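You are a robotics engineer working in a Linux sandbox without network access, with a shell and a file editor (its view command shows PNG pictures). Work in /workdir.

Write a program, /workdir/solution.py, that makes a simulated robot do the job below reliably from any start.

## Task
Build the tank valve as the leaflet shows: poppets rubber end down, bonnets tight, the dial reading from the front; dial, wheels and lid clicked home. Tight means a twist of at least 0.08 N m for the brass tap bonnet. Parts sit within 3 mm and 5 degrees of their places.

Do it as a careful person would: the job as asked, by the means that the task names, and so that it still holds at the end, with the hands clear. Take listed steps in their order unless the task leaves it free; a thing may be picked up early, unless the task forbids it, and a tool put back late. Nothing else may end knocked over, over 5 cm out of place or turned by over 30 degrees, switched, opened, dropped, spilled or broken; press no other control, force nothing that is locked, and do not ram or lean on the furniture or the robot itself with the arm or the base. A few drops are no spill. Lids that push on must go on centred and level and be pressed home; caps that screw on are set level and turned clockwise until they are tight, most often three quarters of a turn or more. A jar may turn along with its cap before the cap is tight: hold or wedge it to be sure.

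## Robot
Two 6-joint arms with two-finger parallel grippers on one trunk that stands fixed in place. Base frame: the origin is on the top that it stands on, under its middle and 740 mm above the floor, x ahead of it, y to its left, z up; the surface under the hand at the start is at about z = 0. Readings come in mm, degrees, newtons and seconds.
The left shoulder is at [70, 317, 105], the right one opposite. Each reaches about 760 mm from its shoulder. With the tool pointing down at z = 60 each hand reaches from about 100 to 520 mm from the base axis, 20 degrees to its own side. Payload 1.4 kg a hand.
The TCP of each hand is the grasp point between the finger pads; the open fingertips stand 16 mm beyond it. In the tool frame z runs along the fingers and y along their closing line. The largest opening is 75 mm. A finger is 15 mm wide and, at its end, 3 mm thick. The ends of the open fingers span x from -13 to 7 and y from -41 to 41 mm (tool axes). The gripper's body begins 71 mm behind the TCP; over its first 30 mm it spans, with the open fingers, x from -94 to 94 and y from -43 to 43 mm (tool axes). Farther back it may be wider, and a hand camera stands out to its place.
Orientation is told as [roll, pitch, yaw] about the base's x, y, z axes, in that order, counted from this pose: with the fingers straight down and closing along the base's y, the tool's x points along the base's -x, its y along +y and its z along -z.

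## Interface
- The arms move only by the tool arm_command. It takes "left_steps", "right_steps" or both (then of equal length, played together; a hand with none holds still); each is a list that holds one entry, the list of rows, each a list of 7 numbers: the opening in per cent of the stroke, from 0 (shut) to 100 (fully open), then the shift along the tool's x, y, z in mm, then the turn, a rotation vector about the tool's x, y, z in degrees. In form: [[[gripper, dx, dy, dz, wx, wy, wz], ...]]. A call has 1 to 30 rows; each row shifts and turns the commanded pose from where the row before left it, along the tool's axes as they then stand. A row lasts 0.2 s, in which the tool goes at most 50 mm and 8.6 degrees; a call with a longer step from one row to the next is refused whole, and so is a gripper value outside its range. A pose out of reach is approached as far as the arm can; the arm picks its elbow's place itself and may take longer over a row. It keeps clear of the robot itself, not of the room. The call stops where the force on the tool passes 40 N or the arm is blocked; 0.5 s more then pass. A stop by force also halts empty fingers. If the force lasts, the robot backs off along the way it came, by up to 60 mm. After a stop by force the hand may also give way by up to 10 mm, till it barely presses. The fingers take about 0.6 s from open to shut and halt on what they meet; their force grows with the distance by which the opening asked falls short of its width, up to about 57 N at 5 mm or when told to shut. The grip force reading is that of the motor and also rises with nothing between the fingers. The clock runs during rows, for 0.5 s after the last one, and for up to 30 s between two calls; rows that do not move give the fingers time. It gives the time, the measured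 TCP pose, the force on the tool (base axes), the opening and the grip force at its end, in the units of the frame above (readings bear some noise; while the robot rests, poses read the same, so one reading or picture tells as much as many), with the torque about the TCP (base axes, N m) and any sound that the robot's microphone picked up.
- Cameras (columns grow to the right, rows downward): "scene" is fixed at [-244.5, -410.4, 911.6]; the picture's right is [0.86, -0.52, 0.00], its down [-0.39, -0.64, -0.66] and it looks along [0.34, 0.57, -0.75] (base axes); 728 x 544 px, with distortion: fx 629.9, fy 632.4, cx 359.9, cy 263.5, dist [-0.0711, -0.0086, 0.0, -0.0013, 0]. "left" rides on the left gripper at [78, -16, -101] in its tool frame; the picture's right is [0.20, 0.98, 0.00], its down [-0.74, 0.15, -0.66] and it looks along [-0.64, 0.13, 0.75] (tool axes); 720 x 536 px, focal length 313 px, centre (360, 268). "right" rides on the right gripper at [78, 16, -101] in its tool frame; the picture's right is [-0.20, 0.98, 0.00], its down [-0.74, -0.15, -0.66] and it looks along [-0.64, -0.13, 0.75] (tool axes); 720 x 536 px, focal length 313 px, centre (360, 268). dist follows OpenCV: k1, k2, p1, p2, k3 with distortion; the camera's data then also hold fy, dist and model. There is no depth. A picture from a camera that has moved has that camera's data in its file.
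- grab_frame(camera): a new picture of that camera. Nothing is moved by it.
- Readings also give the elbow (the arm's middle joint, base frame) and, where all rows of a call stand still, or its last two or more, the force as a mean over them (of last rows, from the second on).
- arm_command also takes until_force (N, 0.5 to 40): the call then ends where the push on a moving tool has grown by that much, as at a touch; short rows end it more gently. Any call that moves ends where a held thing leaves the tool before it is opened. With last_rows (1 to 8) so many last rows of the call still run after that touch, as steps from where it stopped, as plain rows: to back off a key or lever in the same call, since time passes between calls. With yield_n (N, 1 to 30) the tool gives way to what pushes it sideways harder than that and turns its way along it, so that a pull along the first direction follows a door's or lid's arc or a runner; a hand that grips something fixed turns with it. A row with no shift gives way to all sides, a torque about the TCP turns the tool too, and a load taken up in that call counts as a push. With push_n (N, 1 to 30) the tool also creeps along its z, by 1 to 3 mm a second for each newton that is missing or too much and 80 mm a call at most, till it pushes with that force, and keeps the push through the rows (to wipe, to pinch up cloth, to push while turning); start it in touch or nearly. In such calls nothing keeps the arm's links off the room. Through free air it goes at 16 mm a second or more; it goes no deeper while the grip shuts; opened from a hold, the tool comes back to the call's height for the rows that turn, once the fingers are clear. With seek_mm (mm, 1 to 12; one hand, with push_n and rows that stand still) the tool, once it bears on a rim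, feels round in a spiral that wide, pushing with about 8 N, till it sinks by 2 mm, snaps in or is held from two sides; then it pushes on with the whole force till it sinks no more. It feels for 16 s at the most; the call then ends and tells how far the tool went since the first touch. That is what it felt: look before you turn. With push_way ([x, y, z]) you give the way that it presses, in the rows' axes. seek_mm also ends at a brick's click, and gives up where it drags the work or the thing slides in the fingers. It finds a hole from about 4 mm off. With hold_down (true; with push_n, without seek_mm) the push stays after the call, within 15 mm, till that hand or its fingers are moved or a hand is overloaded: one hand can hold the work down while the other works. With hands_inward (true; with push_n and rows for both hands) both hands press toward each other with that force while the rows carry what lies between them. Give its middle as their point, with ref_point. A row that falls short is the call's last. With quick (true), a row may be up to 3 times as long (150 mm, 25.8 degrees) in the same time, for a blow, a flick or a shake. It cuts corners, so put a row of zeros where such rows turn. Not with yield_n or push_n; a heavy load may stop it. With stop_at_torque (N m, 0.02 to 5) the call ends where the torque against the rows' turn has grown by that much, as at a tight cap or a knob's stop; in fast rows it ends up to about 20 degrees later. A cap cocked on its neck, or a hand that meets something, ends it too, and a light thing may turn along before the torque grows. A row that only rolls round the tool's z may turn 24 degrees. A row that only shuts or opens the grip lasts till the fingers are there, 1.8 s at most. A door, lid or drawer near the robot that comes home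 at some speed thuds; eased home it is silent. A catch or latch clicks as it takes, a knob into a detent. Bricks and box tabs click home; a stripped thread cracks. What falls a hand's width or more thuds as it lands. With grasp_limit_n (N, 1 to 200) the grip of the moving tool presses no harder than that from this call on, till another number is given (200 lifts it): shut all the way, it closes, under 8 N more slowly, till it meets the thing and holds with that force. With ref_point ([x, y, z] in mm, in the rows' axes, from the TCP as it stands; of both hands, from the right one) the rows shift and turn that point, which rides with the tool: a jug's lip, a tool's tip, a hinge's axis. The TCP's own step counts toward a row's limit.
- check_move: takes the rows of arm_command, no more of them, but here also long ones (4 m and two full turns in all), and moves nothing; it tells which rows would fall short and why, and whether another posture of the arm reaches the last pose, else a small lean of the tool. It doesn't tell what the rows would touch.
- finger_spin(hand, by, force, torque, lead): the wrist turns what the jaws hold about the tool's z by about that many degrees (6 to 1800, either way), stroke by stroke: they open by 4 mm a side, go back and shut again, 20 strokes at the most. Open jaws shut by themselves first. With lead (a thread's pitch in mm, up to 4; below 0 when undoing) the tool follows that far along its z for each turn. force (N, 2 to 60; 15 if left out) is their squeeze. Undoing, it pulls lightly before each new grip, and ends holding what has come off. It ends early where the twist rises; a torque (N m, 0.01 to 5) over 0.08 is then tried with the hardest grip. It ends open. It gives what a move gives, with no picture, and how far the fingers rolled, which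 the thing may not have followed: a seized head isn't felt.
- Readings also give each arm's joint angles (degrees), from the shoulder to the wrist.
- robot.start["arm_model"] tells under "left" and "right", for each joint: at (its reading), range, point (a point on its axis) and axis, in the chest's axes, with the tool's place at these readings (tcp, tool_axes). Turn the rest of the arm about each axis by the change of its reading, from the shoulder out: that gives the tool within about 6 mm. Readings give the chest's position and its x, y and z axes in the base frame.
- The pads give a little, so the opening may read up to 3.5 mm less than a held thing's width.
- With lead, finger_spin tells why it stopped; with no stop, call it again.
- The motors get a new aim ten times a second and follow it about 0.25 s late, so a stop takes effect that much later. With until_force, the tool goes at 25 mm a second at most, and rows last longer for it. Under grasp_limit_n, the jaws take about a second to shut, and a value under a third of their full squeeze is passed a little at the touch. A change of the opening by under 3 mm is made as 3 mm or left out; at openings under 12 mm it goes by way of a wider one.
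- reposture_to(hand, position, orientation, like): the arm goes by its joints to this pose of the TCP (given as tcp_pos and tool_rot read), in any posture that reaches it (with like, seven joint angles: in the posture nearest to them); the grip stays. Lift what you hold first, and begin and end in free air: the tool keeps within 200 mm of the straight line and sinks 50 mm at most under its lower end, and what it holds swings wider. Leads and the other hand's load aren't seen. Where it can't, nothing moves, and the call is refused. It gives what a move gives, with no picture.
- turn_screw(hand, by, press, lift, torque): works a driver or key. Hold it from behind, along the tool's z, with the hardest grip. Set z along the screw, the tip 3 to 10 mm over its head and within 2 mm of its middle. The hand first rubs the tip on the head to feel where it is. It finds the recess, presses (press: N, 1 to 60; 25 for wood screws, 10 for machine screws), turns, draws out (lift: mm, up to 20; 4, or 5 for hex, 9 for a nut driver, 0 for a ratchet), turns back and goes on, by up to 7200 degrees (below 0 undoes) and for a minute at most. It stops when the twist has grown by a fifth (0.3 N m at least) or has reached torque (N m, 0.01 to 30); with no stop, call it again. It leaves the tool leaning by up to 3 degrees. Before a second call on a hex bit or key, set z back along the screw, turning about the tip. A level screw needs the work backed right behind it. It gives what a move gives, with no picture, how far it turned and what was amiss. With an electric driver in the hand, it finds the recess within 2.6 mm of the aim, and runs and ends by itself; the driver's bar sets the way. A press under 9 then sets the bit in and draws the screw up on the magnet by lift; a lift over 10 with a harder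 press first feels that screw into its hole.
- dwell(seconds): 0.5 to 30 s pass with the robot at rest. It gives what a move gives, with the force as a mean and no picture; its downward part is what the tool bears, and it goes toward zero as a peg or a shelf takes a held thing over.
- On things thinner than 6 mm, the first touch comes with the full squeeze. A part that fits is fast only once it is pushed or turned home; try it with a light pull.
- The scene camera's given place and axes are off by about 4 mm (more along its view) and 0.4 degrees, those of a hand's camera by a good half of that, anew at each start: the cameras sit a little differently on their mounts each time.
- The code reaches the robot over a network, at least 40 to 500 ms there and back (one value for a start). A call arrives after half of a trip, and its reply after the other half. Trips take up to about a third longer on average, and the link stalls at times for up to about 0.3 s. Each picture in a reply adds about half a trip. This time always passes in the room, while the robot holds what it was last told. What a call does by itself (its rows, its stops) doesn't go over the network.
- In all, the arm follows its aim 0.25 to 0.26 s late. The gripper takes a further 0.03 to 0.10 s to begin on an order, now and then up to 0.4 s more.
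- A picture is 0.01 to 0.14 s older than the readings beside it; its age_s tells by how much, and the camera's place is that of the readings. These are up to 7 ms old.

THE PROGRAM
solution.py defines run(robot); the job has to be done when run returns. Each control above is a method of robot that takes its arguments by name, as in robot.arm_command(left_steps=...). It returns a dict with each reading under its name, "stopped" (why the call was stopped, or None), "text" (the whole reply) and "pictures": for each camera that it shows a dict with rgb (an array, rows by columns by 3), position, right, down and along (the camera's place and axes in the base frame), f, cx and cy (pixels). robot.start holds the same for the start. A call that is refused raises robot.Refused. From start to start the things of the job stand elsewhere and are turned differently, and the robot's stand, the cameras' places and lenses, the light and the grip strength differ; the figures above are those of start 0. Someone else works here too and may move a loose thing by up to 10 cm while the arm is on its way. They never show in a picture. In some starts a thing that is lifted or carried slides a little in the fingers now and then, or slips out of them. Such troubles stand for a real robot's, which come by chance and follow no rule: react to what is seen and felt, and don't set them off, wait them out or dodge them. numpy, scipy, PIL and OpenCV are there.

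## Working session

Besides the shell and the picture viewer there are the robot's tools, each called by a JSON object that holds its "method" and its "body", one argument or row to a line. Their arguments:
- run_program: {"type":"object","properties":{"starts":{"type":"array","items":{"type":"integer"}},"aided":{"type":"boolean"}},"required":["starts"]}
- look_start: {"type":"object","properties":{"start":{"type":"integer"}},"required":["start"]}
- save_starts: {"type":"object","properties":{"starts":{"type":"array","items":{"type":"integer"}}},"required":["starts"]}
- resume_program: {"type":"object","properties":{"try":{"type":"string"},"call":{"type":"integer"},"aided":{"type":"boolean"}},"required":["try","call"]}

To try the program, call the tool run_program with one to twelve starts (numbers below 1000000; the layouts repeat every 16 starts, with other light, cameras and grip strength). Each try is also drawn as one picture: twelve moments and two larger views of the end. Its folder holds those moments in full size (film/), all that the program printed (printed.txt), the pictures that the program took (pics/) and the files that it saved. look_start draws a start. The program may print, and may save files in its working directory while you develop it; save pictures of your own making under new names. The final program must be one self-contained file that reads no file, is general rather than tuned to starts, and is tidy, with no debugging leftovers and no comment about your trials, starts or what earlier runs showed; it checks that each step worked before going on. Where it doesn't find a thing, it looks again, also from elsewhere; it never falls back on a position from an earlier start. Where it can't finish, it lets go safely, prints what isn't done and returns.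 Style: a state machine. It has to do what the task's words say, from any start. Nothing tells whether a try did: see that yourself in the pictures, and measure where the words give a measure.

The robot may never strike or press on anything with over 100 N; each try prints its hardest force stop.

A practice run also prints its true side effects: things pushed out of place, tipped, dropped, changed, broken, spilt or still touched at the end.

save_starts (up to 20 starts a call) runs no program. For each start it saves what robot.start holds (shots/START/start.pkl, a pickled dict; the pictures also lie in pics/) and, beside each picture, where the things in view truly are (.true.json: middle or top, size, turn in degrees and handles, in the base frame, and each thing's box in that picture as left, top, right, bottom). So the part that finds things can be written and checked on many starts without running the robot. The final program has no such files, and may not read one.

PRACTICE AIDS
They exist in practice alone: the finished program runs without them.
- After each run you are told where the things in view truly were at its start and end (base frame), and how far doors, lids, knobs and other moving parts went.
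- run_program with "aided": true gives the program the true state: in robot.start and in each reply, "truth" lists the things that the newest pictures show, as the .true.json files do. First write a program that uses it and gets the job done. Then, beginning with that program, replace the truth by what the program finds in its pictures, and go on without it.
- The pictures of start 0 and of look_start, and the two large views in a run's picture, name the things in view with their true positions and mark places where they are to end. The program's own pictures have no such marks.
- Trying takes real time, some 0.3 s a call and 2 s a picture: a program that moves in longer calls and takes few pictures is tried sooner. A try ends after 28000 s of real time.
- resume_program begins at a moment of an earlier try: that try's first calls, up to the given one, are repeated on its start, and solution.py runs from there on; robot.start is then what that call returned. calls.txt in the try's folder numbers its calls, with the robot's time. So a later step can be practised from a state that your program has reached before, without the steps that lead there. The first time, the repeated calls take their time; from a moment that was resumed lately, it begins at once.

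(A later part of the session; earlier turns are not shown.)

```bash
cd /workdir && cat src/f_arm.py src/g_bench.py
```

```text
# --------------------------------------------------------------------------------------
# One arm: its calls to the robot, and the errors of its readings.
# --------------------------------------------------------------------------------------

class Setback(Exception):
    """A step did not go as planned."""


@dataclass
class Load:
    thing: Thing
    grip: Grip
    pose: np.ndarray    # in the tool's frame
    width: float        # what the opening read when it was taken


class Arm:
    """Poses are true ones unless they are called readings. joints are what the motors tell."""

    def __init__(self, robot, name):
        self.robot, self.name = robot, name
        self.side = 1 if name == "right" else -1
        self.note(robot.start)
        self.aim, self.opening = self.reading, STROKE
        self.offsets, self.mount, self.stand = np.zeros(6), camera_mount(self.side), np.eye(4)
        self.sightings = []     # of the valve: joints, the camera in the valve's frame, weights
        self.tcp_seen = None    # in the camera's frame
        self.load = None

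    def note(self, reply):
        rotation = Rotation.from_euler("xyz", reply[self.name + "_tool_rot"], degrees=True)
        self.reading = pose(reply[self.name + "_tcp_pos"], rotation.as_matrix() @ DOWNWARD)
        self.joints = np.delete(np.array(reply[self.name + "_joint angles"], float), 2)
        finer = solve_joints(self.side, self.reading)[0]
        if np.abs(finer - self.joints).max() < 1:
            self.joints = finer
        self.width = float(reply[self.name + "_grip_width"])
        self.force = np.array(reply[self.name + "_contact_force"], float)
        self.told = reply.get("text", "")

    def frames(self, joints):
        joints = joints + self.offsets
        return [self.stand @ frame for frame in links(self.side, joints + sag(joints))]

    def joints_for(self, tools):
        joints = solve_joints(self.side, inverse(self.stand) @ np.asarray(tools))
        return joints - sag(joints) - self.offsets

    @property
    def tool(self):
        return self.frames(self.joints)[-1][0]

    @property
    def camera(self):
        return self.tool @ self.mount

    def look(self):
        view = View(self.robot.grab_frame(camera=self.name)["pictures"][self.name])
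        view.camera, view.joints = self.camera, self.joints
        if self.load:
            self.load.thing.pose = self.tool @ self.load.pose
        view.hand = [(gripper_shape(round(self.width)), inverse(self.mount), 1.5)]
        return view

    # Calibration ----------------------------------------------------------------------

    def find_fingers(self):
        """See where the camera sits on the hand, from the outline of the open fingers."""
        view, nominal = self.look(), camera_mount(self.side)
        view.camera, view.hand = nominal, []
        shape = finger_edges(self.side, self.width)
        depths = [pose(nominal[:3, 2] * depth) for depth in range(-9, 10, 2)]
        (_, start), = search_shape(view, shape, depths, level_shifts(6, 0.6) @ nominal[:3, :3].T, 1)
        fit = fit_shape(shape, start, [(view, nominal)], [5, 5, 5, .1, .1, .1], (4, 3, 2, 1.5))
        if fit.quality > 0.55:
            self.tcp_seen = carry(inverse(nominal), fit.pose[:3, 3])
        return self.tcp_seen is not None

    def assume(self, errors, tilt):
        """Take on errors of the joints' zeros, the camera's mount and the foot. The foot's shift
        is told by the error that it leaves at the home pose, where the readings are about true."""
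        self.offsets, self.mount = errors[:6], camera_mount(self.side) @ from_step(errors[6:12])
        self.stand = pose(rotation=turn(np.r_[tilt + errors[15:17], 0]))
        home = links(self.side, HOME)[-1][0, :3, 3] + errors[12:15]
        self.stand = shifted(self.stand, home - self.frames(HOME)[-1][0, :3, 3])

    def misses(self, valve):
        """What the arm's errors leave unexplained of all that its camera saw, in spreads."""
        found = [] if self.tcp_seen is None else (inverse(self.mount)[:3, 3] - self.tcp_seen) / 0.25
        if not self.sightings:
            return found
        joints, seen, weights = map(np.array, zip(*self.sightings))
        off = seen @ np.linalg.inv(self.frames(joints)[-1] @ self.mount) @ valve
        steps = np.c_[off[:, :3, 3], Rotation.from_matrix(off[:, :3, :3]).as_rotvec(degrees=True)]
        return np.r_[found, np.einsum("nij,nj->ni", weights, steps).ravel()]

    # Moves ----------------------------------------------------------------------------

    def send(self, readings, **options):
        """Command the poses, one a row. Returns why the robot stopped early, if it did."""
        for first in range(0, len(readings), 30):
            rows = []
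            for reading in readings[first:first + 30]:
                step = to_step(inverse(self.aim) @ reading)
                rows.append([100 * self.opening / STROKE] + step.round(3).tolist())
                self.aim = reading
            reply = self.robot.arm_command(**{self.name + "_steps": [rows]}, **options)
            self.note(reply)
            if reply["stopped"] or options.get("push_n") or norm((self.aim - self.reading)[:3, 3]) > 12:
                self.aim = self.reading
            if reply["stopped"]:
                return reply["stopped"]
        return None

    def follow(self, waypoints):
        """Go through rows of joint angles, evenly in between, and ease in and out."""
        path = joint_path([solve_joints(self.side, self.aim)[0], *waypoints], 1.0)
        tools = links(self.side, path)[-1]
        turns = np.einsum("nij,nij->n", tools[1:, :3, :3], tools[:-1, :3, :3])
        effort = np.maximum(np.linalg.norm(np.diff(tools[:, :3, 3], axis=0), axis=1) / 40,
                            np.degrees(np.arccos(np.clip((turns - 1) / 2, -1, 1))) / 7.5)
        effort = np.r_[0, np.cumsum(effort + 1e-6)]
        paces = np.r_[0.4, 0.7, np.ones(max(0, math.ceil(effort[-1] - 1.9))), 0.55, 0.25]
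        marks = np.cumsum(paces) / paces.sum() * effort[-1]
        rows = np.stack([np.interp(marks, effort, column) for column in path.T], axis=1)
        return self.send(list(links(self.side, rows)[-1]))

    def glide(self, tool, pace=15.0, **options):
        """Go straight to a pose, by so many mm a row."""
        joints = self.joints_for(tool)
        if joint_room(joints)[0] < 0:
            raise Setback(f"the {self.name} arm cannot reach that pose")
        step = to_step(inverse(self.aim) @ links(self.side, joints)[-1][0])
        count = max(1, math.ceil(max(norm(step[:3]) / pace, norm(step[3:]) / 5)))
        return self.send([self.aim @ from_step(step * k / count) for k in range(1, count + 1)],
                         **options)

    def set_fingers(self, opening, **options):
        self.opening = float(np.clip(opening, 0, STROKE))
        return self.send([self.aim] * 3, **options)

    def press(self, force):
        """Press straight down until the force is reached; the robot then eases off by itself."""
        return self.glide(raised(self.tool, -12 - force), 2.5, until_force=force)

    def feel_in(self, force, reach):
        """Feel round for the hole under a held part and push it in, then ease off."""
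        self.send([self.aim] * 3, push_n=force, seek_mm=reach, push_way=(-self.tool[2, :3]).tolist())
        if self.force[2] > 4:
            self.glide(raised(self.tool, self.force[2] / 1.5), 2, until_force=self.force[2] / 2)


class Calibration:
    """The errors of both arms and the valve's place, as all sights of the valve show them."""

    ARM_SPREAD = [1.5, 1.5, 1.5, 4, 3, 4, 2, 2, 4, .3, .3, .3, 1.5, 1.5, 1.5, .25, .25]
    SPREAD = np.array([12, 12, 1.5, 1, 1.2] + 2 * ARM_SPREAD)      # valve, tilt, arms

    def __init__(self, arms, valve):
        self.arms, self.valve, self.first_pose = arms, valve, valve.pose
        self.errors = np.zeros(len(self.SPREAD))

    def misses(self, errors):
        self.valve.pose = self.first_pose @ flat(errors[0], errors[1], 0, errors[2])
        for arm, own in zip(self.arms, errors[5:].reshape(2, -1)):
            arm.assume(own, errors[3:5])
        return np.concatenate([errors / self.SPREAD] + [arm.misses(self.valve.pose) for arm in self.arms])

    def add(self, arm, view, fit):
        spread = np.linalg.inv(fit.information + 1e-4 * np.eye(6)) + np.diag([.2] * 3 + [.01] * 3)
        arm.sightings.append((view.joints, inverse(fit.pose) @ view.camera,
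                              np.linalg.cholesky(np.linalg.inv(spread)).T))
        self.errors = least_squares(self.misses, self.errors, loss="soft_l1", f_scale=2.0,
                                    x_scale=self.SPREAD, ftol=1e-3).x
        self.misses(self.errors)


def joint_path(waypoints, spacing):
    """Rows of joint angles along straight legs, at most a spacing apart."""
    legs = [np.linspace(a, b, math.ceil(np.abs(b - a).max() / spacing) + 1)[1:]
            for a, b in zip(waypoints, waypoints[1:])]
    return np.vstack([waypoints[0], *legs, waypoints[-1]])


# --------------------------------------------------------------------------------------
# What stands on the bench, and ways for the arms that keep clear of it.
# --------------------------------------------------------------------------------------

PARKED = np.array([0.0, -20, 58, 80, 90, 0])
TALLEST_PART = 80.0
WALL_BEHIND_VALVE = 440.0
FAR = 60.0      # gaps wider than this are not told apart
MAST = np.array([(0, 0, 20, 60), (0, 0, 70, 50), (20, 0, 650, 120)]
                + [(0, 0, z, 32) for z in range(110, 600, 40)], float)


def ball_gaps(balls, others):
    """For each row of balls, the least gap to the others (one set, or a set for each row)."""
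    spans = np.linalg.norm(balls[:, :, None, :3] - others[..., None, :, :3], axis=-1)
    return (spans - balls[:, :, None, 3] - others[..., None, :, 3]).min(axis=(1, 2))


class Bench:
    def __init__(self, arms):
        self.arms = arms
        self.things = []
        self.valve = None
        self.ground = []                        # places where things have stood
        self.unseen_height = TALLEST_PART       # up to here, things may stand that are not known
        self.dice = np.random.default_rng(0)

    def find(self, kind, seated=False):
        return [thing for thing in self.things if thing.kind is kind and thing.seated == seated]

    def base(self, step):
        return self.find(step.base, seated=True)[0]

    def free_spots(self, thing, count=14):
        """Places with room for a thing, within the stretch of bench that things were seen on."""
        outline = ConvexHull(np.array(self.ground + [foot(arm.side)[:2, 3] for arm in self.arms])).equations
        spots = np.array([(x, y, 20.0) for x in range(120, 520, 30) for y in range(-510, 511, 30)])
        spots = spots[(spots[:, :2] @ outline[:, :2].T + outline[:, 2]).max(axis=1) < 0]
        fixed = [(0, 0, 0)] + [foot(arm.side)[:3, 3] for arm in self.arms]
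        room = np.min([np.linalg.norm(spots - place, axis=1) - 110 for place in fixed]
                      + [other.kind.shape.box_distance(carry(inverse(other.pose), spots))
                         for other in self.things if other is not thing], axis=0)
        room -= norm(thing.kind.shape.size[:2]) / 2
        found = []
        for index in np.argsort(-room):
            if room[index] > 20 and all(norm(spots[index, :2] - spot) > 65 for spot in found):
                found.append(spots[index, :2])
        return found[:count]

    def gaps(self, balls, skip=()):
        """For each row of balls, the least gap to the things and to the wall."""
        centres, radii = balls[..., :3].reshape(-1, 3), balls[..., 3].ravel()
        gaps = np.full(len(centres), FAR)
        if self.valve:
            gaps = np.minimum(gaps, WALL_BEHIND_VALVE - radii
                              - carry(inverse(self.valve.pose), centres)[:, 0])
        for thing in self.things:
            if thing in skip:
                continue
            shape, local = thing.kind.shape, carry(inverse(thing.pose), centres)
            near = np.flatnonzero(shape.box_distance(local) - radii < np.minimum(gaps, FAR / 2))
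            if len(near):
                gaps[near] = np.minimum(gaps[near], shape.distance(local[near]) - radii[near])
        return gaps.reshape(balls.shape[:-1]).min(axis=-1)

    def room(self, arm, joints, width, skip=(), load=None, alone=False):
        """For each row of joint angles: the arm's gap to things, and its height over the bench.

        alone: reckon with the other arm parked, wherever it is now.
        """
        *body, tools = arm.frames(joints)
        hand = gripper_balls(arm.side, round(width))
        if load:
            shape, skip = load.thing.kind.shape, [load.thing]
            dots, _ = dots_along(shape.lines, shape.radius / 3)
            hand = np.vstack([hand, np.c_[carry(load.pose, dots), np.full(len(dots), 2.0)]])
        hand = place_balls(tools, hand)
        body = [place_balls(frames, balls) for frames, balls in zip(body, LINK_BALLS)]
        moving = np.concatenate([hand] + body[1:], axis=1)
        coarse = moving[:, (moving[0, :, 3] > 7) | (np.arange(moving.shape[1]) % 5 == 0)]
        other = next(each for each in self.arms if each is not arm)
        *others, other_tool = other.frames(PARKED if alone else other.joints)
        other_hand = gripper_balls(other.side, round(other.width))
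        fixed = np.vstack([MAST] + [carry_balls(each.stand @ foot(each.side), FOOT_BALLS)
                                    for each in self.arms])
        standing = np.vstack([place_balls(f, balls)[0] for f, balls in zip(others, LINK_BALLS)]
                             + [place_balls(other_tool, other_hand[other_hand[:, 3] > 12][::2])[0]])
        gaps = [self.gaps(moving, skip), ball_gaps(coarse, np.vstack([fixed, standing])),
                ball_gaps(hand[:, hand[0, :, 3] > 7], body[0])]
        return np.min(gaps, axis=0), (moving[..., 2] - moving[..., 3]).min(axis=1)

    def risen(self, arm, joints, height):
        """Joint angles that lift the tool to a height, leaning outward as far as that takes."""
        tool = arm.frames(joints)[-1][0]
        if tool[2, 3] >= height:
            return joints
        outward = unit((tool[:3, 3] - foot(arm.side)[:3, 3]) * (1, 1, 0))
        options = arm.joints_for([
            pose(np.r_[tool[:2, 3], height] - outward * pull, turn(np.cross(outward, UP) * lean) @ tool[:3, :3])
            for lean in range(0, 70, 6) for pull in (0, 30, 70)])
        options = options[joint_room(options) > 3]
        return options[np.abs(options - joints).sum(axis=1).argmin()] if len(options) else joints

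    def route(self, arm, goal):
        """Waypoints from where the arm is to the goal, with as much room as is to be had."""
        start, width = arm.joints, max(arm.width, arm.opening)
        routes = [[goal]]
        for height in (120, 160, 210, 270):
            first, last = self.risen(arm, start, height), self.risen(arm, goal, height)
            routes += [[first, goal], [last, goal], [first, last, goal]]
        first, last = self.risen(arm, start, 200), self.risen(arm, goal, 200)
        for share in (0.3, 0.6, 1.0):
            fold = share * np.array([0, 1, 1, 1, 0.5, 0])
            routes.append([first, first + (PARKED - first) * fold, last + (PARKED - last) * fold, last, goal])
        wanted = 15 if len(arm.sightings) > 2 else 40
        best = (math.inf, None)
        for waypoints in sorted(routes, key=lambda route: route_length(start, route)):
            length = route_length(start, waypoints)
            if length >= best[0]:
                break
            gap, height = self.room(arm, joint_path([start, *waypoints], 2.5), width, load=arm.load)
            least = np.minimum(gap, height - self.unseen_height)
            if least.min() > min(wanted / 3, least[0] - 1.5, least[-1] - 1.5):
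                cost = (length + np.sum(np.maximum(wanted - least, 0) ** 2) * 45 / wanted ** 2
                        + np.sum(np.maximum(1 - height / TALLEST_PART, 0)) * 25)
                best = min(best, (cost, waypoints), key=lambda item: item[0])
        return best[1]

    def travel(self, arm, goal):
        if np.abs(arm.joints - goal).max() < 1.5:
            return
        waypoints = self.route(arm, goal) if joint_room(goal) > 0 else None
        if waypoints is None:
            raise Setback(f"there is no clear way for the {arm.name} arm")
        stopped = arm.follow(waypoints)
        if stopped or np.abs(arm.joints - goal).max() > 4:
            raise Setback(f"the {arm.name} arm did not arrive ({stopped})")

    def vantages(self, arm, target, distances, count=1500, room=25.0):
        """Rows of joint angles from which the camera looks down on a point, past the fingers."""
        draw = lambda low, high: self.dice.uniform(low, high, count)
        bearing = heading(target - foot(arm.side)[:3, 3])
        tools = (hinges(2, bearing + draw(-30, 30)) @ hinges(1, -draw(-15, 85))
                 @ hinges(0, draw(-40, 40)) @ hinges(2, draw(-115, 115)) @ pose(rotation=DOWNWARD))
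        rays = unit(np.c_[draw(-0.15, 0.15), draw(-0.5, -0.38), np.ones(count)])
        spots = carry(arm.mount, rays * draw(*distances)[:, None])
        tools[:, :3, 3] = target - np.einsum("nij,nj->ni", tools[:, :3, :3], spots)
        joints = arm.joints_for(tools)
        steep = unit((tools @ arm.mount)[:, :3, 3] - target)[:, 2] > 0.55
        joints = joints[steep & (joint_room(joints) > 6)][:120]
        if not len(joints):
            return joints
        gap, height = self.room(arm, joints, max(arm.width, arm.opening))
        return joints[(gap > room) & (height > self.unseen_height + room)]


def route_length(start, waypoints):
    legs = np.abs(np.diff([start, *waypoints], axis=0)) * (1.3, 1.3, 1, 0.7, 0.7, 0.7)
    return float(np.linalg.norm(legs, axis=1).sum())
```

```bash
cd /workdir && cat src/h_find.py src/i_plan.py src/k_job.py
```

```text
# --------------------------------------------------------------------------------------
# Finding things in pictures.
# --------------------------------------------------------------------------------------

GOOD_FIT, POOR_FIT = 0.6, 0.4


def peaks(scores, count, apart_by):
    """The rows and columns of the highest values that lie some cells apart."""
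    scores, found = scores.astype(np.float32), []
    for _ in range(count):
        row, column = np.unravel_index(scores.argmax(), scores.shape)
        found.append((row, column))
        cv2.circle(scores, (int(column), int(row)), apart_by, float(scores.min()), -1)
    return found


def find_valve(view, leeway=(12, 12, 8, 1, 1, 6)):
    """The best fit of the valve: first its red tank, then all its edges."""
    cell = 8
    grid = np.stack(np.meshgrid(np.arange(-200, 900, cell), np.arange(-900, 900, cell), [35.0]), -1)[:, :, 0]
    pixels = view.project(grid)
    colour = np.log(view.sample(pixels) + 5)
    redness = np.clip((colour[..., 0] - colour[..., 1] - 1.5 * np.abs(colour[..., 1] - colour[..., 2] - 0.1)) / 0.5, 0, 1)
    redness *= view.inside(pixels)
    offsets = np.arange(-16, 17) * cell
    radius = np.hypot(*np.meshgrid(offsets, offsets))
    kernel = 1.0 * ((radius > 60) & (radius < 100)) - 0.7 * ((radius > 108) & (radius < 128))
    fits = []
    for spot in peaks(cv2.filter2D(redness.astype(np.float32), -1, kernel), 2, 15):
        poses = [flat(*grid[spot][:2], 0, yaw) for yaw in range(0, 360, 10)]
        for _, start in search_shape(view, VALVE.shape, poses, level_shifts(27, 3), keep=6, spread=1):
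            fits.append(fit_shape(VALVE.shape, start, [(view, view.camera)], leeway, (3, 2, 1.5), 2.0))
    return max(fits, key=lambda fit: fit.quality, default=Fit(np.eye(4), 0.0, 0, np.zeros((6, 6))))


def find_leaflet(view, valve):
    """The best fit of the leaflet, which stands behind the valve and faces it."""
    shifts = np.array([(x, y, 0) for x in range(-110, 111, 6) for y in range(-300, 301, 6)], float)
    poses = [valve @ flat(290, 0, 0, yaw) for yaw in np.arange(-40, 41, 2.5)]
    found = search_shape(view, LEAFLET.shape, poses, shifts @ valve[:3, :3].T, keep=4)
    fits = [fit_shape(LEAFLET.shape, start, [(view, view.camera)], (10, 10, 4, 0.7, 0.7, 3), (5, 3, 2))
            for _, start in found]
    return max(fits, key=lambda fit: fit.quality, default=Fit(np.eye(4), 0.0, 0, np.zeros((6, 6))))


def see_valve(view, shape, expected, search):
    """Fit the valve near where it is expected; if need be, search widely around there."""
    sight, leeway = [(view, view.camera)], (20, 20, 20, 6, 6, 6)
    fit = fit_shape(shape, expected, sight, leeway, (6, 4, 3, 2, 1.5))
    if search and fit.quality < 0.65:
        middle = carry(expected, (0, 0, 55))
        ray = middle - view.camera[:3, 3]
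        poses = [pose(middle, turn(unit(ray) * roll)) @ pose(-middle) @ expected for roll in range(-9, 10, 3)]
        across = np.linalg.svd(ray[None])[2][[1, 2, 0]]
        shifts = level_shifts(0.2, 0.009, (-0.08, -0.04, 0, 0.04, 0.08)) @ across * norm(ray)
        for _, start in search_shape(view, shape, poses, shifts, keep=3, spread=3):
            other = fit_shape(shape, start, sight, leeway, (8, 6, 4, 3, 2, 1.5))
            fit = max(fit, other, key=lambda each: each.quality)
    return fit


def read_dial(view, seen):
    """The dial's pose with its x toward the top of its scale, and how well the scale matched."""
    angles = np.arange(-180, 180, 2.0)
    points = carry(inverse(view.camera) @ seen, ring(11.5, 14.9, corners=len(angles), phase=-180))
    shown = view.shows(points)
    if shown.mean() < 0.6:
        return seen, 0.0
    colours = view.sample(view.pixels(points)[:, None])[:, 0]
    tint = np.log(colours[:, 0] + 10) - np.log(colours[:, 1] + 10)
    turns = np.arange(-180, 180, 0.5)
    at = wrap(angles[shown] - turns[:, None])
    scales = np.interp(at, (-92, -86, 51, 57, 86, 92), (0, -0.6, -0.6, 1, 1, 0))
    matches = unit(scales - scales.mean(axis=1, keepdims=True)) @ unit(tint[shown] - tint[shown].mean())
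    if matches.max() < 0.8:
        return seen, 0.0
    return seen @ flat(0, 0, 0, turns[matches.argmax()]), float(matches.max())


def at_rest(kind, seen):
    """The pose nearest to a seen one in which a thing stands or lies level."""
    rest = max((np.eye(4), *kind.tumbles), key=lambda rest: rest[2, :3] @ seen[2, :3])
    level = flat(0, 0, 0, yaw_of(seen @ inverse(rest))) @ rest
    shift = carry(seen, kind.shape.middle) - carry(level, kind.shape.middle)
    return shifted(level, shift * (1, 1, abs(shift[2]) > 5))


class Eyes:
    """Fits things to pictures, minding what else is known to stand in the way."""

    def __init__(self, bench):
        self.bench = bench

    def screen(self, view, thing):
        eye, to_camera = view.camera[:3, 3], inverse(view.camera)
        cone = lambda each: math.degrees(math.asin(min(1, (each.kind.shape.radius + 10) / norm(each.middle - eye))))
        view.screens = [(other.kind.shape, to_camera @ other.pose, 0.8) for other in self.bench.things
                        if other is not thing
                        and angle_between(other.middle - eye, thing.middle - eye) < cone(other) + cone(thing)]

    def fit(self, thing, views, start, slack, reaches=(5, 3, 2, 1.5)):
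        for view in views:
            self.screen(view, thing)
        fit = fit_shape(thing.kind.shape, start, [(view, view.camera) for view in views], slack, reaches,
                        gap=2.0 if thing.kind.shape.radius < 40 else 3.0)
        if thing.kind is DIAL:
            fit.pose = read_dial(views[-1], fit.pose)[0]
        return fit

    def fit_resting(self, thing, views, start, leeway=3.0):
        """Fit a thing that rests on something level."""
        middle = inverse(start) @ pose(carry(start, thing.kind.shape.middle))
        spin = 0.1 if thing.kind.period == 0 and abs(start[2, 2]) > 0.7 else 2 * leeway
        return self.fit(thing, views, start, slack_about(middle, (leeway, leeway, 1.0, 0.4, 0.4, spin)))

    def refind(self, thing, view, reach):
        """Search for a resting thing round where it was last seen."""
        kind, middle = thing.kind, thing.middle
        period = kind.period if abs(thing.pose[2, 2]) > 0.7 else 360
        pixel = norm(middle - view.camera[:3, 3]) / view.focal[0]
        turns = np.arange(-period / 2, period / 2, min(10, 250 / kind.shape.radius)) if period else [0]
        poses = [flat(*middle, yaw) @ pose(-middle) @ thing.pose for yaw in turns]
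        self.screen(view, thing)
        found = search_shape(view, kind.shape, poses, level_shifts(reach, 2.5 * pixel))
        fits = [self.fit_resting(thing, [view], start) for start in [thing.pose] + [each for _, each in found]]
        return max(fits, key=lambda fit: fit.quality)

    def check_load(self, arm, view):
        """See how the held thing sits in the fingers."""
        load = arm.load
        thing, tool, spot = load.thing, arm.tool, load.grip.spot
        if arm.width < load.width - max(2.0, 0.2 * load.width):
            raise Setback(f"the {thing.kind.name} has slipped out of the fingers")
        fit = self.fit(thing, [view], thing.pose, slack_about(spot, (0.5, 0.5, 0.5, 0.5, 1.5, 0.5)))
        if fit.quality < GOOD_FIT or norm(carry(fit.pose, spot[:3, 3]) - carry(thing.pose, spot[:3, 3])) > 1:
            loose = slack_about(spot, (2, 0.7, 4, 1, 8, 1))
            slides = np.array([(x, 0, z) for x in range(-6, 7) for z in range(-4, 12)], float) @ tool[:3, :3].T
            poses = [thing.pose @ spot @ pose(rotation=rot_y(tilt)) @ inverse(spot) for tilt in range(-24, 25, 6)]
            starts = [fit.pose] + [start for _, start in search_shape(view, thing.kind.shape, poses, slides)]
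            other = max((self.fit(thing, [view], start, loose) for start in starts), key=lambda each: each.quality)
            fit = other if other.quality > fit.quality + 0.03 else fit
        if fit.quality > POOR_FIT:
            thing.pose, load.pose = fit.pose, inverse(tool) @ fit.pose
        return fit


# --------------------------------------------------------------------------------------
# Choosing the arm and the grip for a part, and a stop on the bench where one grip won't do.
# --------------------------------------------------------------------------------------

LIFT = 45.0         # a part is taken from this far above, and lifted as far
PLAY = 22.0         # by so much the fingers stand wider than a part before they take it
LET_GO = 9.0        # and by so much when they let go of it


@dataclass
class Move:
    arm: Arm
    thing: Thing
    grip: Grip
    goal: np.ndarray    # the thing's pose when it is let go
    final: bool         # whether that is its place on the valve
    cost: float


def strain(arm, tools, lift):
    """The cost of holding the tool at each pose and lifting it from there; inf if out of reach."""
    costs = np.full(len(tools), np.inf)
    sound = np.flatnonzero((tools[:, 2, 2] < -0.4) & (np.abs(tools[:, 2, 1]) < 0.2))
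    if len(sound):
        sight = -tools[sound, 2, :3] @ unit((-78, 0, 125))
        costs[sound] = 40 * np.maximum(0.65 - sight, 0) ** 2
        for height in (0, lift):
            joints = arm.joints_for(raised(tools[sound], height))
            room = np.minimum(joint_room(joints), np.nan_to_num(joints[:, 2]) - 18)
            costs[sound] += np.where(room > 3, (np.maximum(14 - room, 0) / 9) ** 2, np.inf)
    return costs


class Planner:
    def __init__(self, bench):
        self.bench = bench

    def access(self, arm, tools, widths, lift, skip=()):
        """Like strain, but also weighing the room that the hand has there."""
        costs = strain(arm, tools, lift)
        for width in np.unique(widths):
            chosen = np.flatnonzero(np.isfinite(costs) & (widths == width))
            if not len(chosen):
                continue
            _, first, same = np.unique(tools[chosen].round(2).reshape(-1, 16) + 0.0, axis=0,
                                       return_index=True, return_inverse=True)
            gaps = np.full(len(first), FAR)
            for height in (0, 0.3 * lift, lift):
                clear = np.flatnonzero(gaps > 0)
                if len(clear):
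                    joints = arm.joints_for(raised(tools[chosen[first[clear]]], height))
                    room = self.bench.room(arm, joints, width, skip, alone=True)
                    gaps[clear] = np.minimum(gaps[clear], np.minimum(*room))
            gaps = gaps[same.ravel()]
            costs[chosen] += np.where(gaps > 0.8, 12 / np.maximum(gaps, 0.8) ** 1.5, np.inf)
        return costs

    def picks(self, arm, thing, grips, lift=LIFT):
        tools = thing.pose @ np.array([grip.tool for grip in grips])
        widths = np.minimum([grip.width + PLAY for grip in grips], STROKE)
        return self.access(arm, tools, widths, lift) + [grip.cost for grip in grips]

    def places(self, arm, thing, grips, goals, lift):
        """The costs of letting go, by goal and grip."""
        tools = goals[:, None] @ np.array([grip.tool for grip in grips])
        widths = np.tile([grip.width + LET_GO for grip in grips], len(goals))
        return self.access(arm, tools.reshape(-1, 4, 4), widths, lift, [thing]).reshape(len(goals), -1)

    def move_to(self, thing, goals, lift, final, arms=None):
        """The best move of a thing to one of the goals, if there is any."""
        moves = []
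        for arm in arms or self.bench.arms:
            picks = self.picks(arm, thing, thing.kind.grips)
            grips = [grip for grip, cost in zip(thing.kind.grips, picks) if cost < np.inf]
            if grips:
                costs = self.places(arm, thing, grips, goals, lift) + picks[np.isfinite(picks)]
                goal, grip = np.unravel_index(costs.argmin(), costs.shape)
                moves.append(Move(arm, thing, grips[grip], goals[goal], final, costs.min()))
        return min((move for move in moves if move.cost < np.inf), key=lambda move: move.cost, default=None)

    def stopover(self, thing, goals, lift):
        """The best move to a free spot on the bench from which the thing gets to a goal more easily."""
        kind, arms = thing.kind, self.bench.arms
        own = np.array([grip.tool for grip in kind.grips])
        picks = [self.picks(arm, thing, kind.grips) for arm in arms]
        seats = [self.places(arm, thing, kind.grips, goals, lift).min(axis=0) + [grip.cost for grip in kind.grips]
                 for arm in arms]
        rests = [np.eye(4)] + [rest for rest in kind.tumbles[:1] if thing.pose[2, 2] < 0.7]
        stops = np.array([flat(*spot, 0, yaw) @ rest for spot in self.bench.free_spots(thing)
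                          for rest in rests for yaw in range(0, 360, 30)]).reshape(-1, 4, 4)

        def least(costs_by_arm):
            best = np.full(len(stops), np.inf)
            for arm, costs in zip(arms, costs_by_arm):
                usable = np.argsort(costs)[:min(60, np.isfinite(costs).sum())]
                if len(usable) and len(stops):
                    there = strain(arm, (stops[:, None] @ own[usable]).reshape(-1, 4, 4), LIFT)
                    best = np.minimum(best, (there.reshape(len(stops), -1) + costs[usable]).min(axis=1))
            return best

        onward = np.minimum(least(seats), 200 if thing.pose[2, 2] < -0.7 else np.inf)
        totals = least(picks) + onward
        for index in np.argsort(totals)[:min(25, np.isfinite(totals).sum())]:
            move = self.move_to(thing, stops[index:index + 1], LIFT, False)
            if move:
                move.cost += onward[index]
                return move
        return None

    def plan(self, step, things):
        """The best next move for a step, with one of the things that would do for it."""
        goals = np.array([step.seat(self.bench.base(step).pose, step.release, yaw) for yaw in step.yaws])
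        lift = step.clear - step.release
        moves = list(filter(None, (self.move_to(thing, goals, lift, True) for thing in things)))
        if not moves or min(move.cost for move in moves) > 40:
            for move in filter(None, (self.stopover(thing, goals, lift) for thing in things)):
                move.cost += 15
                moves.append(move)
        return min(moves, key=lambda move: move.cost, default=None)


# --------------------------------------------------------------------------------------
# The job, as a state machine. Each state is a method that returns the next state.
# --------------------------------------------------------------------------------------

State = enum.Enum("State", "FIND_VALVE CALIBRATE SURVEY PLAN APPROACH GRASP CARRY SET_DOWN INSERT "
                           "SCREW PRESS CHECK RECOVER FINISH END")


class Job:
    def __init__(self, robot):
        self.robot = robot
        self.arms = [Arm(robot, "left"), Arm(robot, "right")]
        self.bench = Bench(self.arms)
        self.eyes, self.planner = Eyes(self.bench), Planner(self.bench)
        self.steps = list(LEAFLET_STEPS)    # those that are still to be done
        self.move = None
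        self.seen = None                    # the pose and view in which the part was last seen

    def run(self):
        state = State.FIND_VALVE
        while state is not State.END:
            try:
                state = getattr(self, state.name.lower())()
            except (Setback, self.robot.Refused) as trouble:
                state = self.setback(trouble)

    def setback(self, trouble):
        print("setback:", trouble)
        return State.END

    def park(self, arm):
        self.bench.travel(arm, PARKED)

    def go(self, arm, tool):
        """Bring a hand to a pose, with the other one out of the way."""
        for other in self.arms:
            if other is not arm:
                self.park(other)
        self.bench.travel(arm, arm.joints_for(tool)[0])

    # Getting to know the bench --------------------------------------------------------

    def find_valve(self):
        views = [View(self.robot.start["pictures"]["scene"])]
        for arm in self.arms:
            arm.find_fingers()
            self.park(arm)
        views.append(View(self.robot.grab_frame(camera="scene")["pictures"]["scene"]))
        fit = max(map(find_valve, views), key=lambda fit: fit.quality)
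        self.bench.valve = Thing(VALVE, flat(*fit.pose[:2, 3], 0, yaw_of(fit.pose)), True)
        fit = max((find_leaflet(view, self.bench.valve.pose) for view in views), key=lambda fit: fit.quality)
        self.bench.things += [self.bench.valve, Thing(LEAFLET, flat(*fit.pose[:2, 3], 0, yaw_of(fit.pose)), True)]
        return State.CALIBRATE

    def calibrate(self):
        valve = self.bench.valve
        self.calibration = calibration = Calibration(self.arms, valve)
        for arm in self.arms:
            tried = []
            while len(arm.sightings) < 7:
                if len(tried) == 12:
                    raise Setback(f"the {arm.name} hand's camera does not see the valve")
                options = np.zeros((0, 6))
                for distances in ((180, 290), (290, 400), (400, 560)):
                    if len(options) < 25:
                        options = np.vstack([options, self.bench.vantages(
                            arm, carry(valve.pose, (0, 0, 55)), distances, room=45 if len(arm.sightings) < 3 else 20)])
                merit = [min([route_length(option, [old]) for old in tried], default=0)
                         - 0.25 * route_length(arm.joints, [option]) for option in options]
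                tried.append(options[np.argmax(merit)])
                self.bench.travel(arm, tried[-1])
                view = arm.look()
                fit = see_valve(view, VALVE.shape, valve.pose, search=True)
                if fit.quality > 0.58:
                    calibration.add(arm, view, fit)
            self.park(arm)
        return State.SURVEY

    # Fetching a part ------------------------------------------------------------------

    def plan(self):
        if not self.steps:
            return State.FINISH
        step = self.steps[0]
        self.move = self.planner.plan(step, self.bench.find(step.kind))
        if self.move is None:
            raise Setback(f"no arm can bring the {step.title} to its place")
        return State.APPROACH

    def approach(self):
        arm, thing, grip = self.move.arm, self.move.thing, self.move.grip
        arm.opening = min(grip.width + PLAY, STROKE)
        self.go(arm, raised(thing.pose @ grip.tool, LIFT))
        view, expected = arm.look(), thing.pose
        fit = self.eyes.refind(thing, view, 15)
        if fit.quality < POOR_FIT:
            raise Setback(f"the {thing.kind.name} is not where it was")
        thing.pose, self.seen = at_rest(thing.kind, fit.pose), (fit.pose, view)
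        change = to_step(inverse(expected) @ thing.pose)
        return State.PLAN if norm(change[:3]) > 8 or norm(change[3:]) > 6 else State.GRASP

    def grasp(self):
        arm, thing, grip = self.move.arm, self.move.thing, self.move.grip
        seen, first = self.seen
        arm.glide(raised(seen @ grip.tool, 25))
        if arm.glide(seen @ grip.tool, 5, until_force=12):
            raise Setback(f"the fingers met something beside the {thing.kind.name}")
        seen = self.eyes.fit_resting(thing, [first, arm.look()], seen).pose
        if norm((seen @ grip.tool - arm.tool)[:3, 3]) > 1:
            arm.glide(seen @ grip.tool, 2)
        held = inverse(arm.tool) @ seen
        arm.set_fingers(0, grasp_limit_n=thing.kind.squeeze)
        if not grip.width - 4.5 < arm.width < grip.width + 3.5 or arm.width < 0.7:
            raise Setback(f"the fingers did not close on the {thing.kind.name}")
        arm.load = Load(thing, grip, shifted(held, (0, -(held @ grip.spot)[1, 3], 0)), arm.width)
        arm.glide(raised(arm.tool, LIFT), 10)
        self.eyes.check_load(arm, arm.look())
        return State.CARRY

    def carry(self):
        arm, step = self.move.arm, self.steps[0]
        lift = step.clear - step.release if self.move.final else LIFT
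        self.go(arm, raised(self.move.goal, lift) @ inverse(arm.load.pose))
        return State.INSERT if self.move.final else State.SET_DOWN

    def let_go(self, arm, lift):
        load, arm.load = arm.load, None
        load.thing.pose = arm.tool @ load.pose
        arm.set_fingers(load.grip.width + LET_GO)
        arm.glide(raised(arm.tool, lift), 8)

    def set_down(self):
        arm, thing = self.move.arm, self.move.thing
        self.eyes.check_load(arm, arm.look())
        tool = self.move.goal @ inverse(arm.load.pose)
        arm.glide(raised(tool, 8), 10)
        arm.glide(raised(tool, -3), 2, until_force=5)
        self.let_go(arm, LIFT)
        thing.pose = at_rest(thing.kind, thing.pose)
        return State.PLAN

    # Putting it in --------------------------------------------------------------------

    def see_base(self, view):
        base = self.bench.base(self.steps[0])
        return self.eyes.fit(base, [view], base.pose, slack_about(pose((0, 0, 70)), (2, 2, 2, 0.4, 0.4, 0.6)))

    def insert(self):
        arm, thing, step = self.move.arm, self.move.thing, self.steps[0]
        yaw = yaw_of(inverse(self.bench.base(step).pose) @ self.move.goal)
        for height in (step.mouth + 4, step.mouth + 2):
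            view = arm.look()
            self.eyes.check_load(arm, view)
            base = self.see_base(view).pose
            tool_at = lambda height: step.seat(base, height, yaw) @ inverse(arm.load.pose)
            level = (inverse(base) @ thing.pose)[2, 3] + TANK_TOP * (step.base is HOUSING)
            arm.glide(tool_at(level), 3)
            arm.glide(tool_at(height), 6, until_force=12)
        depth = lambda: (arm.tool - tool_at(step.mouth))[2, 3]
        stopped = arm.glide(tool_at(step.release - 6 * (step.release == step.home or step.kind is BONNET)), 2, until_force=8)
        self.note("depth", depth(), "wanted", step.release - step.mouth)
        if stopped and depth() > -1.5:
            arm.feel_in(12, 4)
            self.note("depth after seek", depth())
            arm.glide(tool_at(step.release), 2, until_force=8)
        if step.press:
            arm.press(step.press)
            self.note("depth after push", depth())
        self.let_go(arm, step.clear - step.release)
        thing.pose, thing.seated = step.seat(self.bench.base(step).pose, step.home, 0 if step.kind is HOUSING else yaw), True
        return State.SCREW if step.kind is BONNET else State.CHECK

    def screw(self):
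        arm, thing, step = self.move.arm, self.move.thing, self.steps[0]
        self.check(False)
        self.note("spin ahead")
        grips = [grip for grip in BONNET.grips if grip.spot[2, 2] < -0.999 and grip.width < 23]
        thing.pose = raised(thing.pose, 6)
        options = [(cost, index, arm) for arm in self.arms for index, cost in enumerate(self.planner.picks(arm, thing, grips, 25))]
        cost, index, arm = min(options, key=lambda each: each[0] + 0.02 * abs(each[2].joints_for(thing.pose @ grips[each[1]].tool)[0, 5]))
        self.note("screw", cost, arm.name)
        arm.opening = 34
        tool = thing.pose @ grips[index].tool
        self.go(arm, raised(tool, 25))
        base = self.see_base(arm.look()).pose
        tool = base @ inverse(self.bench.valve.pose) @ tool
        arm.glide(tool, 5, until_force=12)
        for _ in range(3):
            reply = self.robot.finger_spin(hand=arm.name, by=1000, force=20, torque=0.2, lead=1.5)
            arm.note(reply)
            arm.aim, arm.opening = arm.reading, arm.width
            if "twist" in reply["text"]:
                break
        arm.glide(raised(arm.tool, 25), 8)
        thing.pose = raised(thing.pose, -6)
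        self.move.arm = arm
        return State.CHECK

    def check(self, done=True):
        arm, thing, step = self.move.arm, self.move.thing, self.steps[0]
        view = arm.look()
        base = self.see_base(view).pose
        home = base @ inverse(self.bench.base(step).pose) @ thing.pose
        self.eyes.screen(view, thing)
        poses = [home @ flat(0, 0, 0, yaw) for yaw in (np.arange(0, step.kind.period, 6) if 0 < step.kind.period < 90 else [0])]
        starts = [home] + [each for _, each in search_shape(view, step.kind.shape, poses, np.outer(np.arange(-6, 25), UP))]
        fit = max((self.eyes.fit(thing, [view], start, (0.7, 0.7, 3, 2, 2, 4)) for start in starts), key=lambda fit: fit.quality)
        self.note("check", step.title, fit.quality, to_step(inverse(home) @ fit.pose))
        if step.kind in (BONNET, HOUSING):
            thing.pose = thing.pose @ flat(0, 0, 0, yaw_of(inverse(home) @ fit.pose))
        if done:
            self.steps.pop(0)
        return State.PLAN

    def finish(self):
        for arm in self.arms:
            self.park(arm)
        return State.END


def run(robot):
    Job(robot).run()
```

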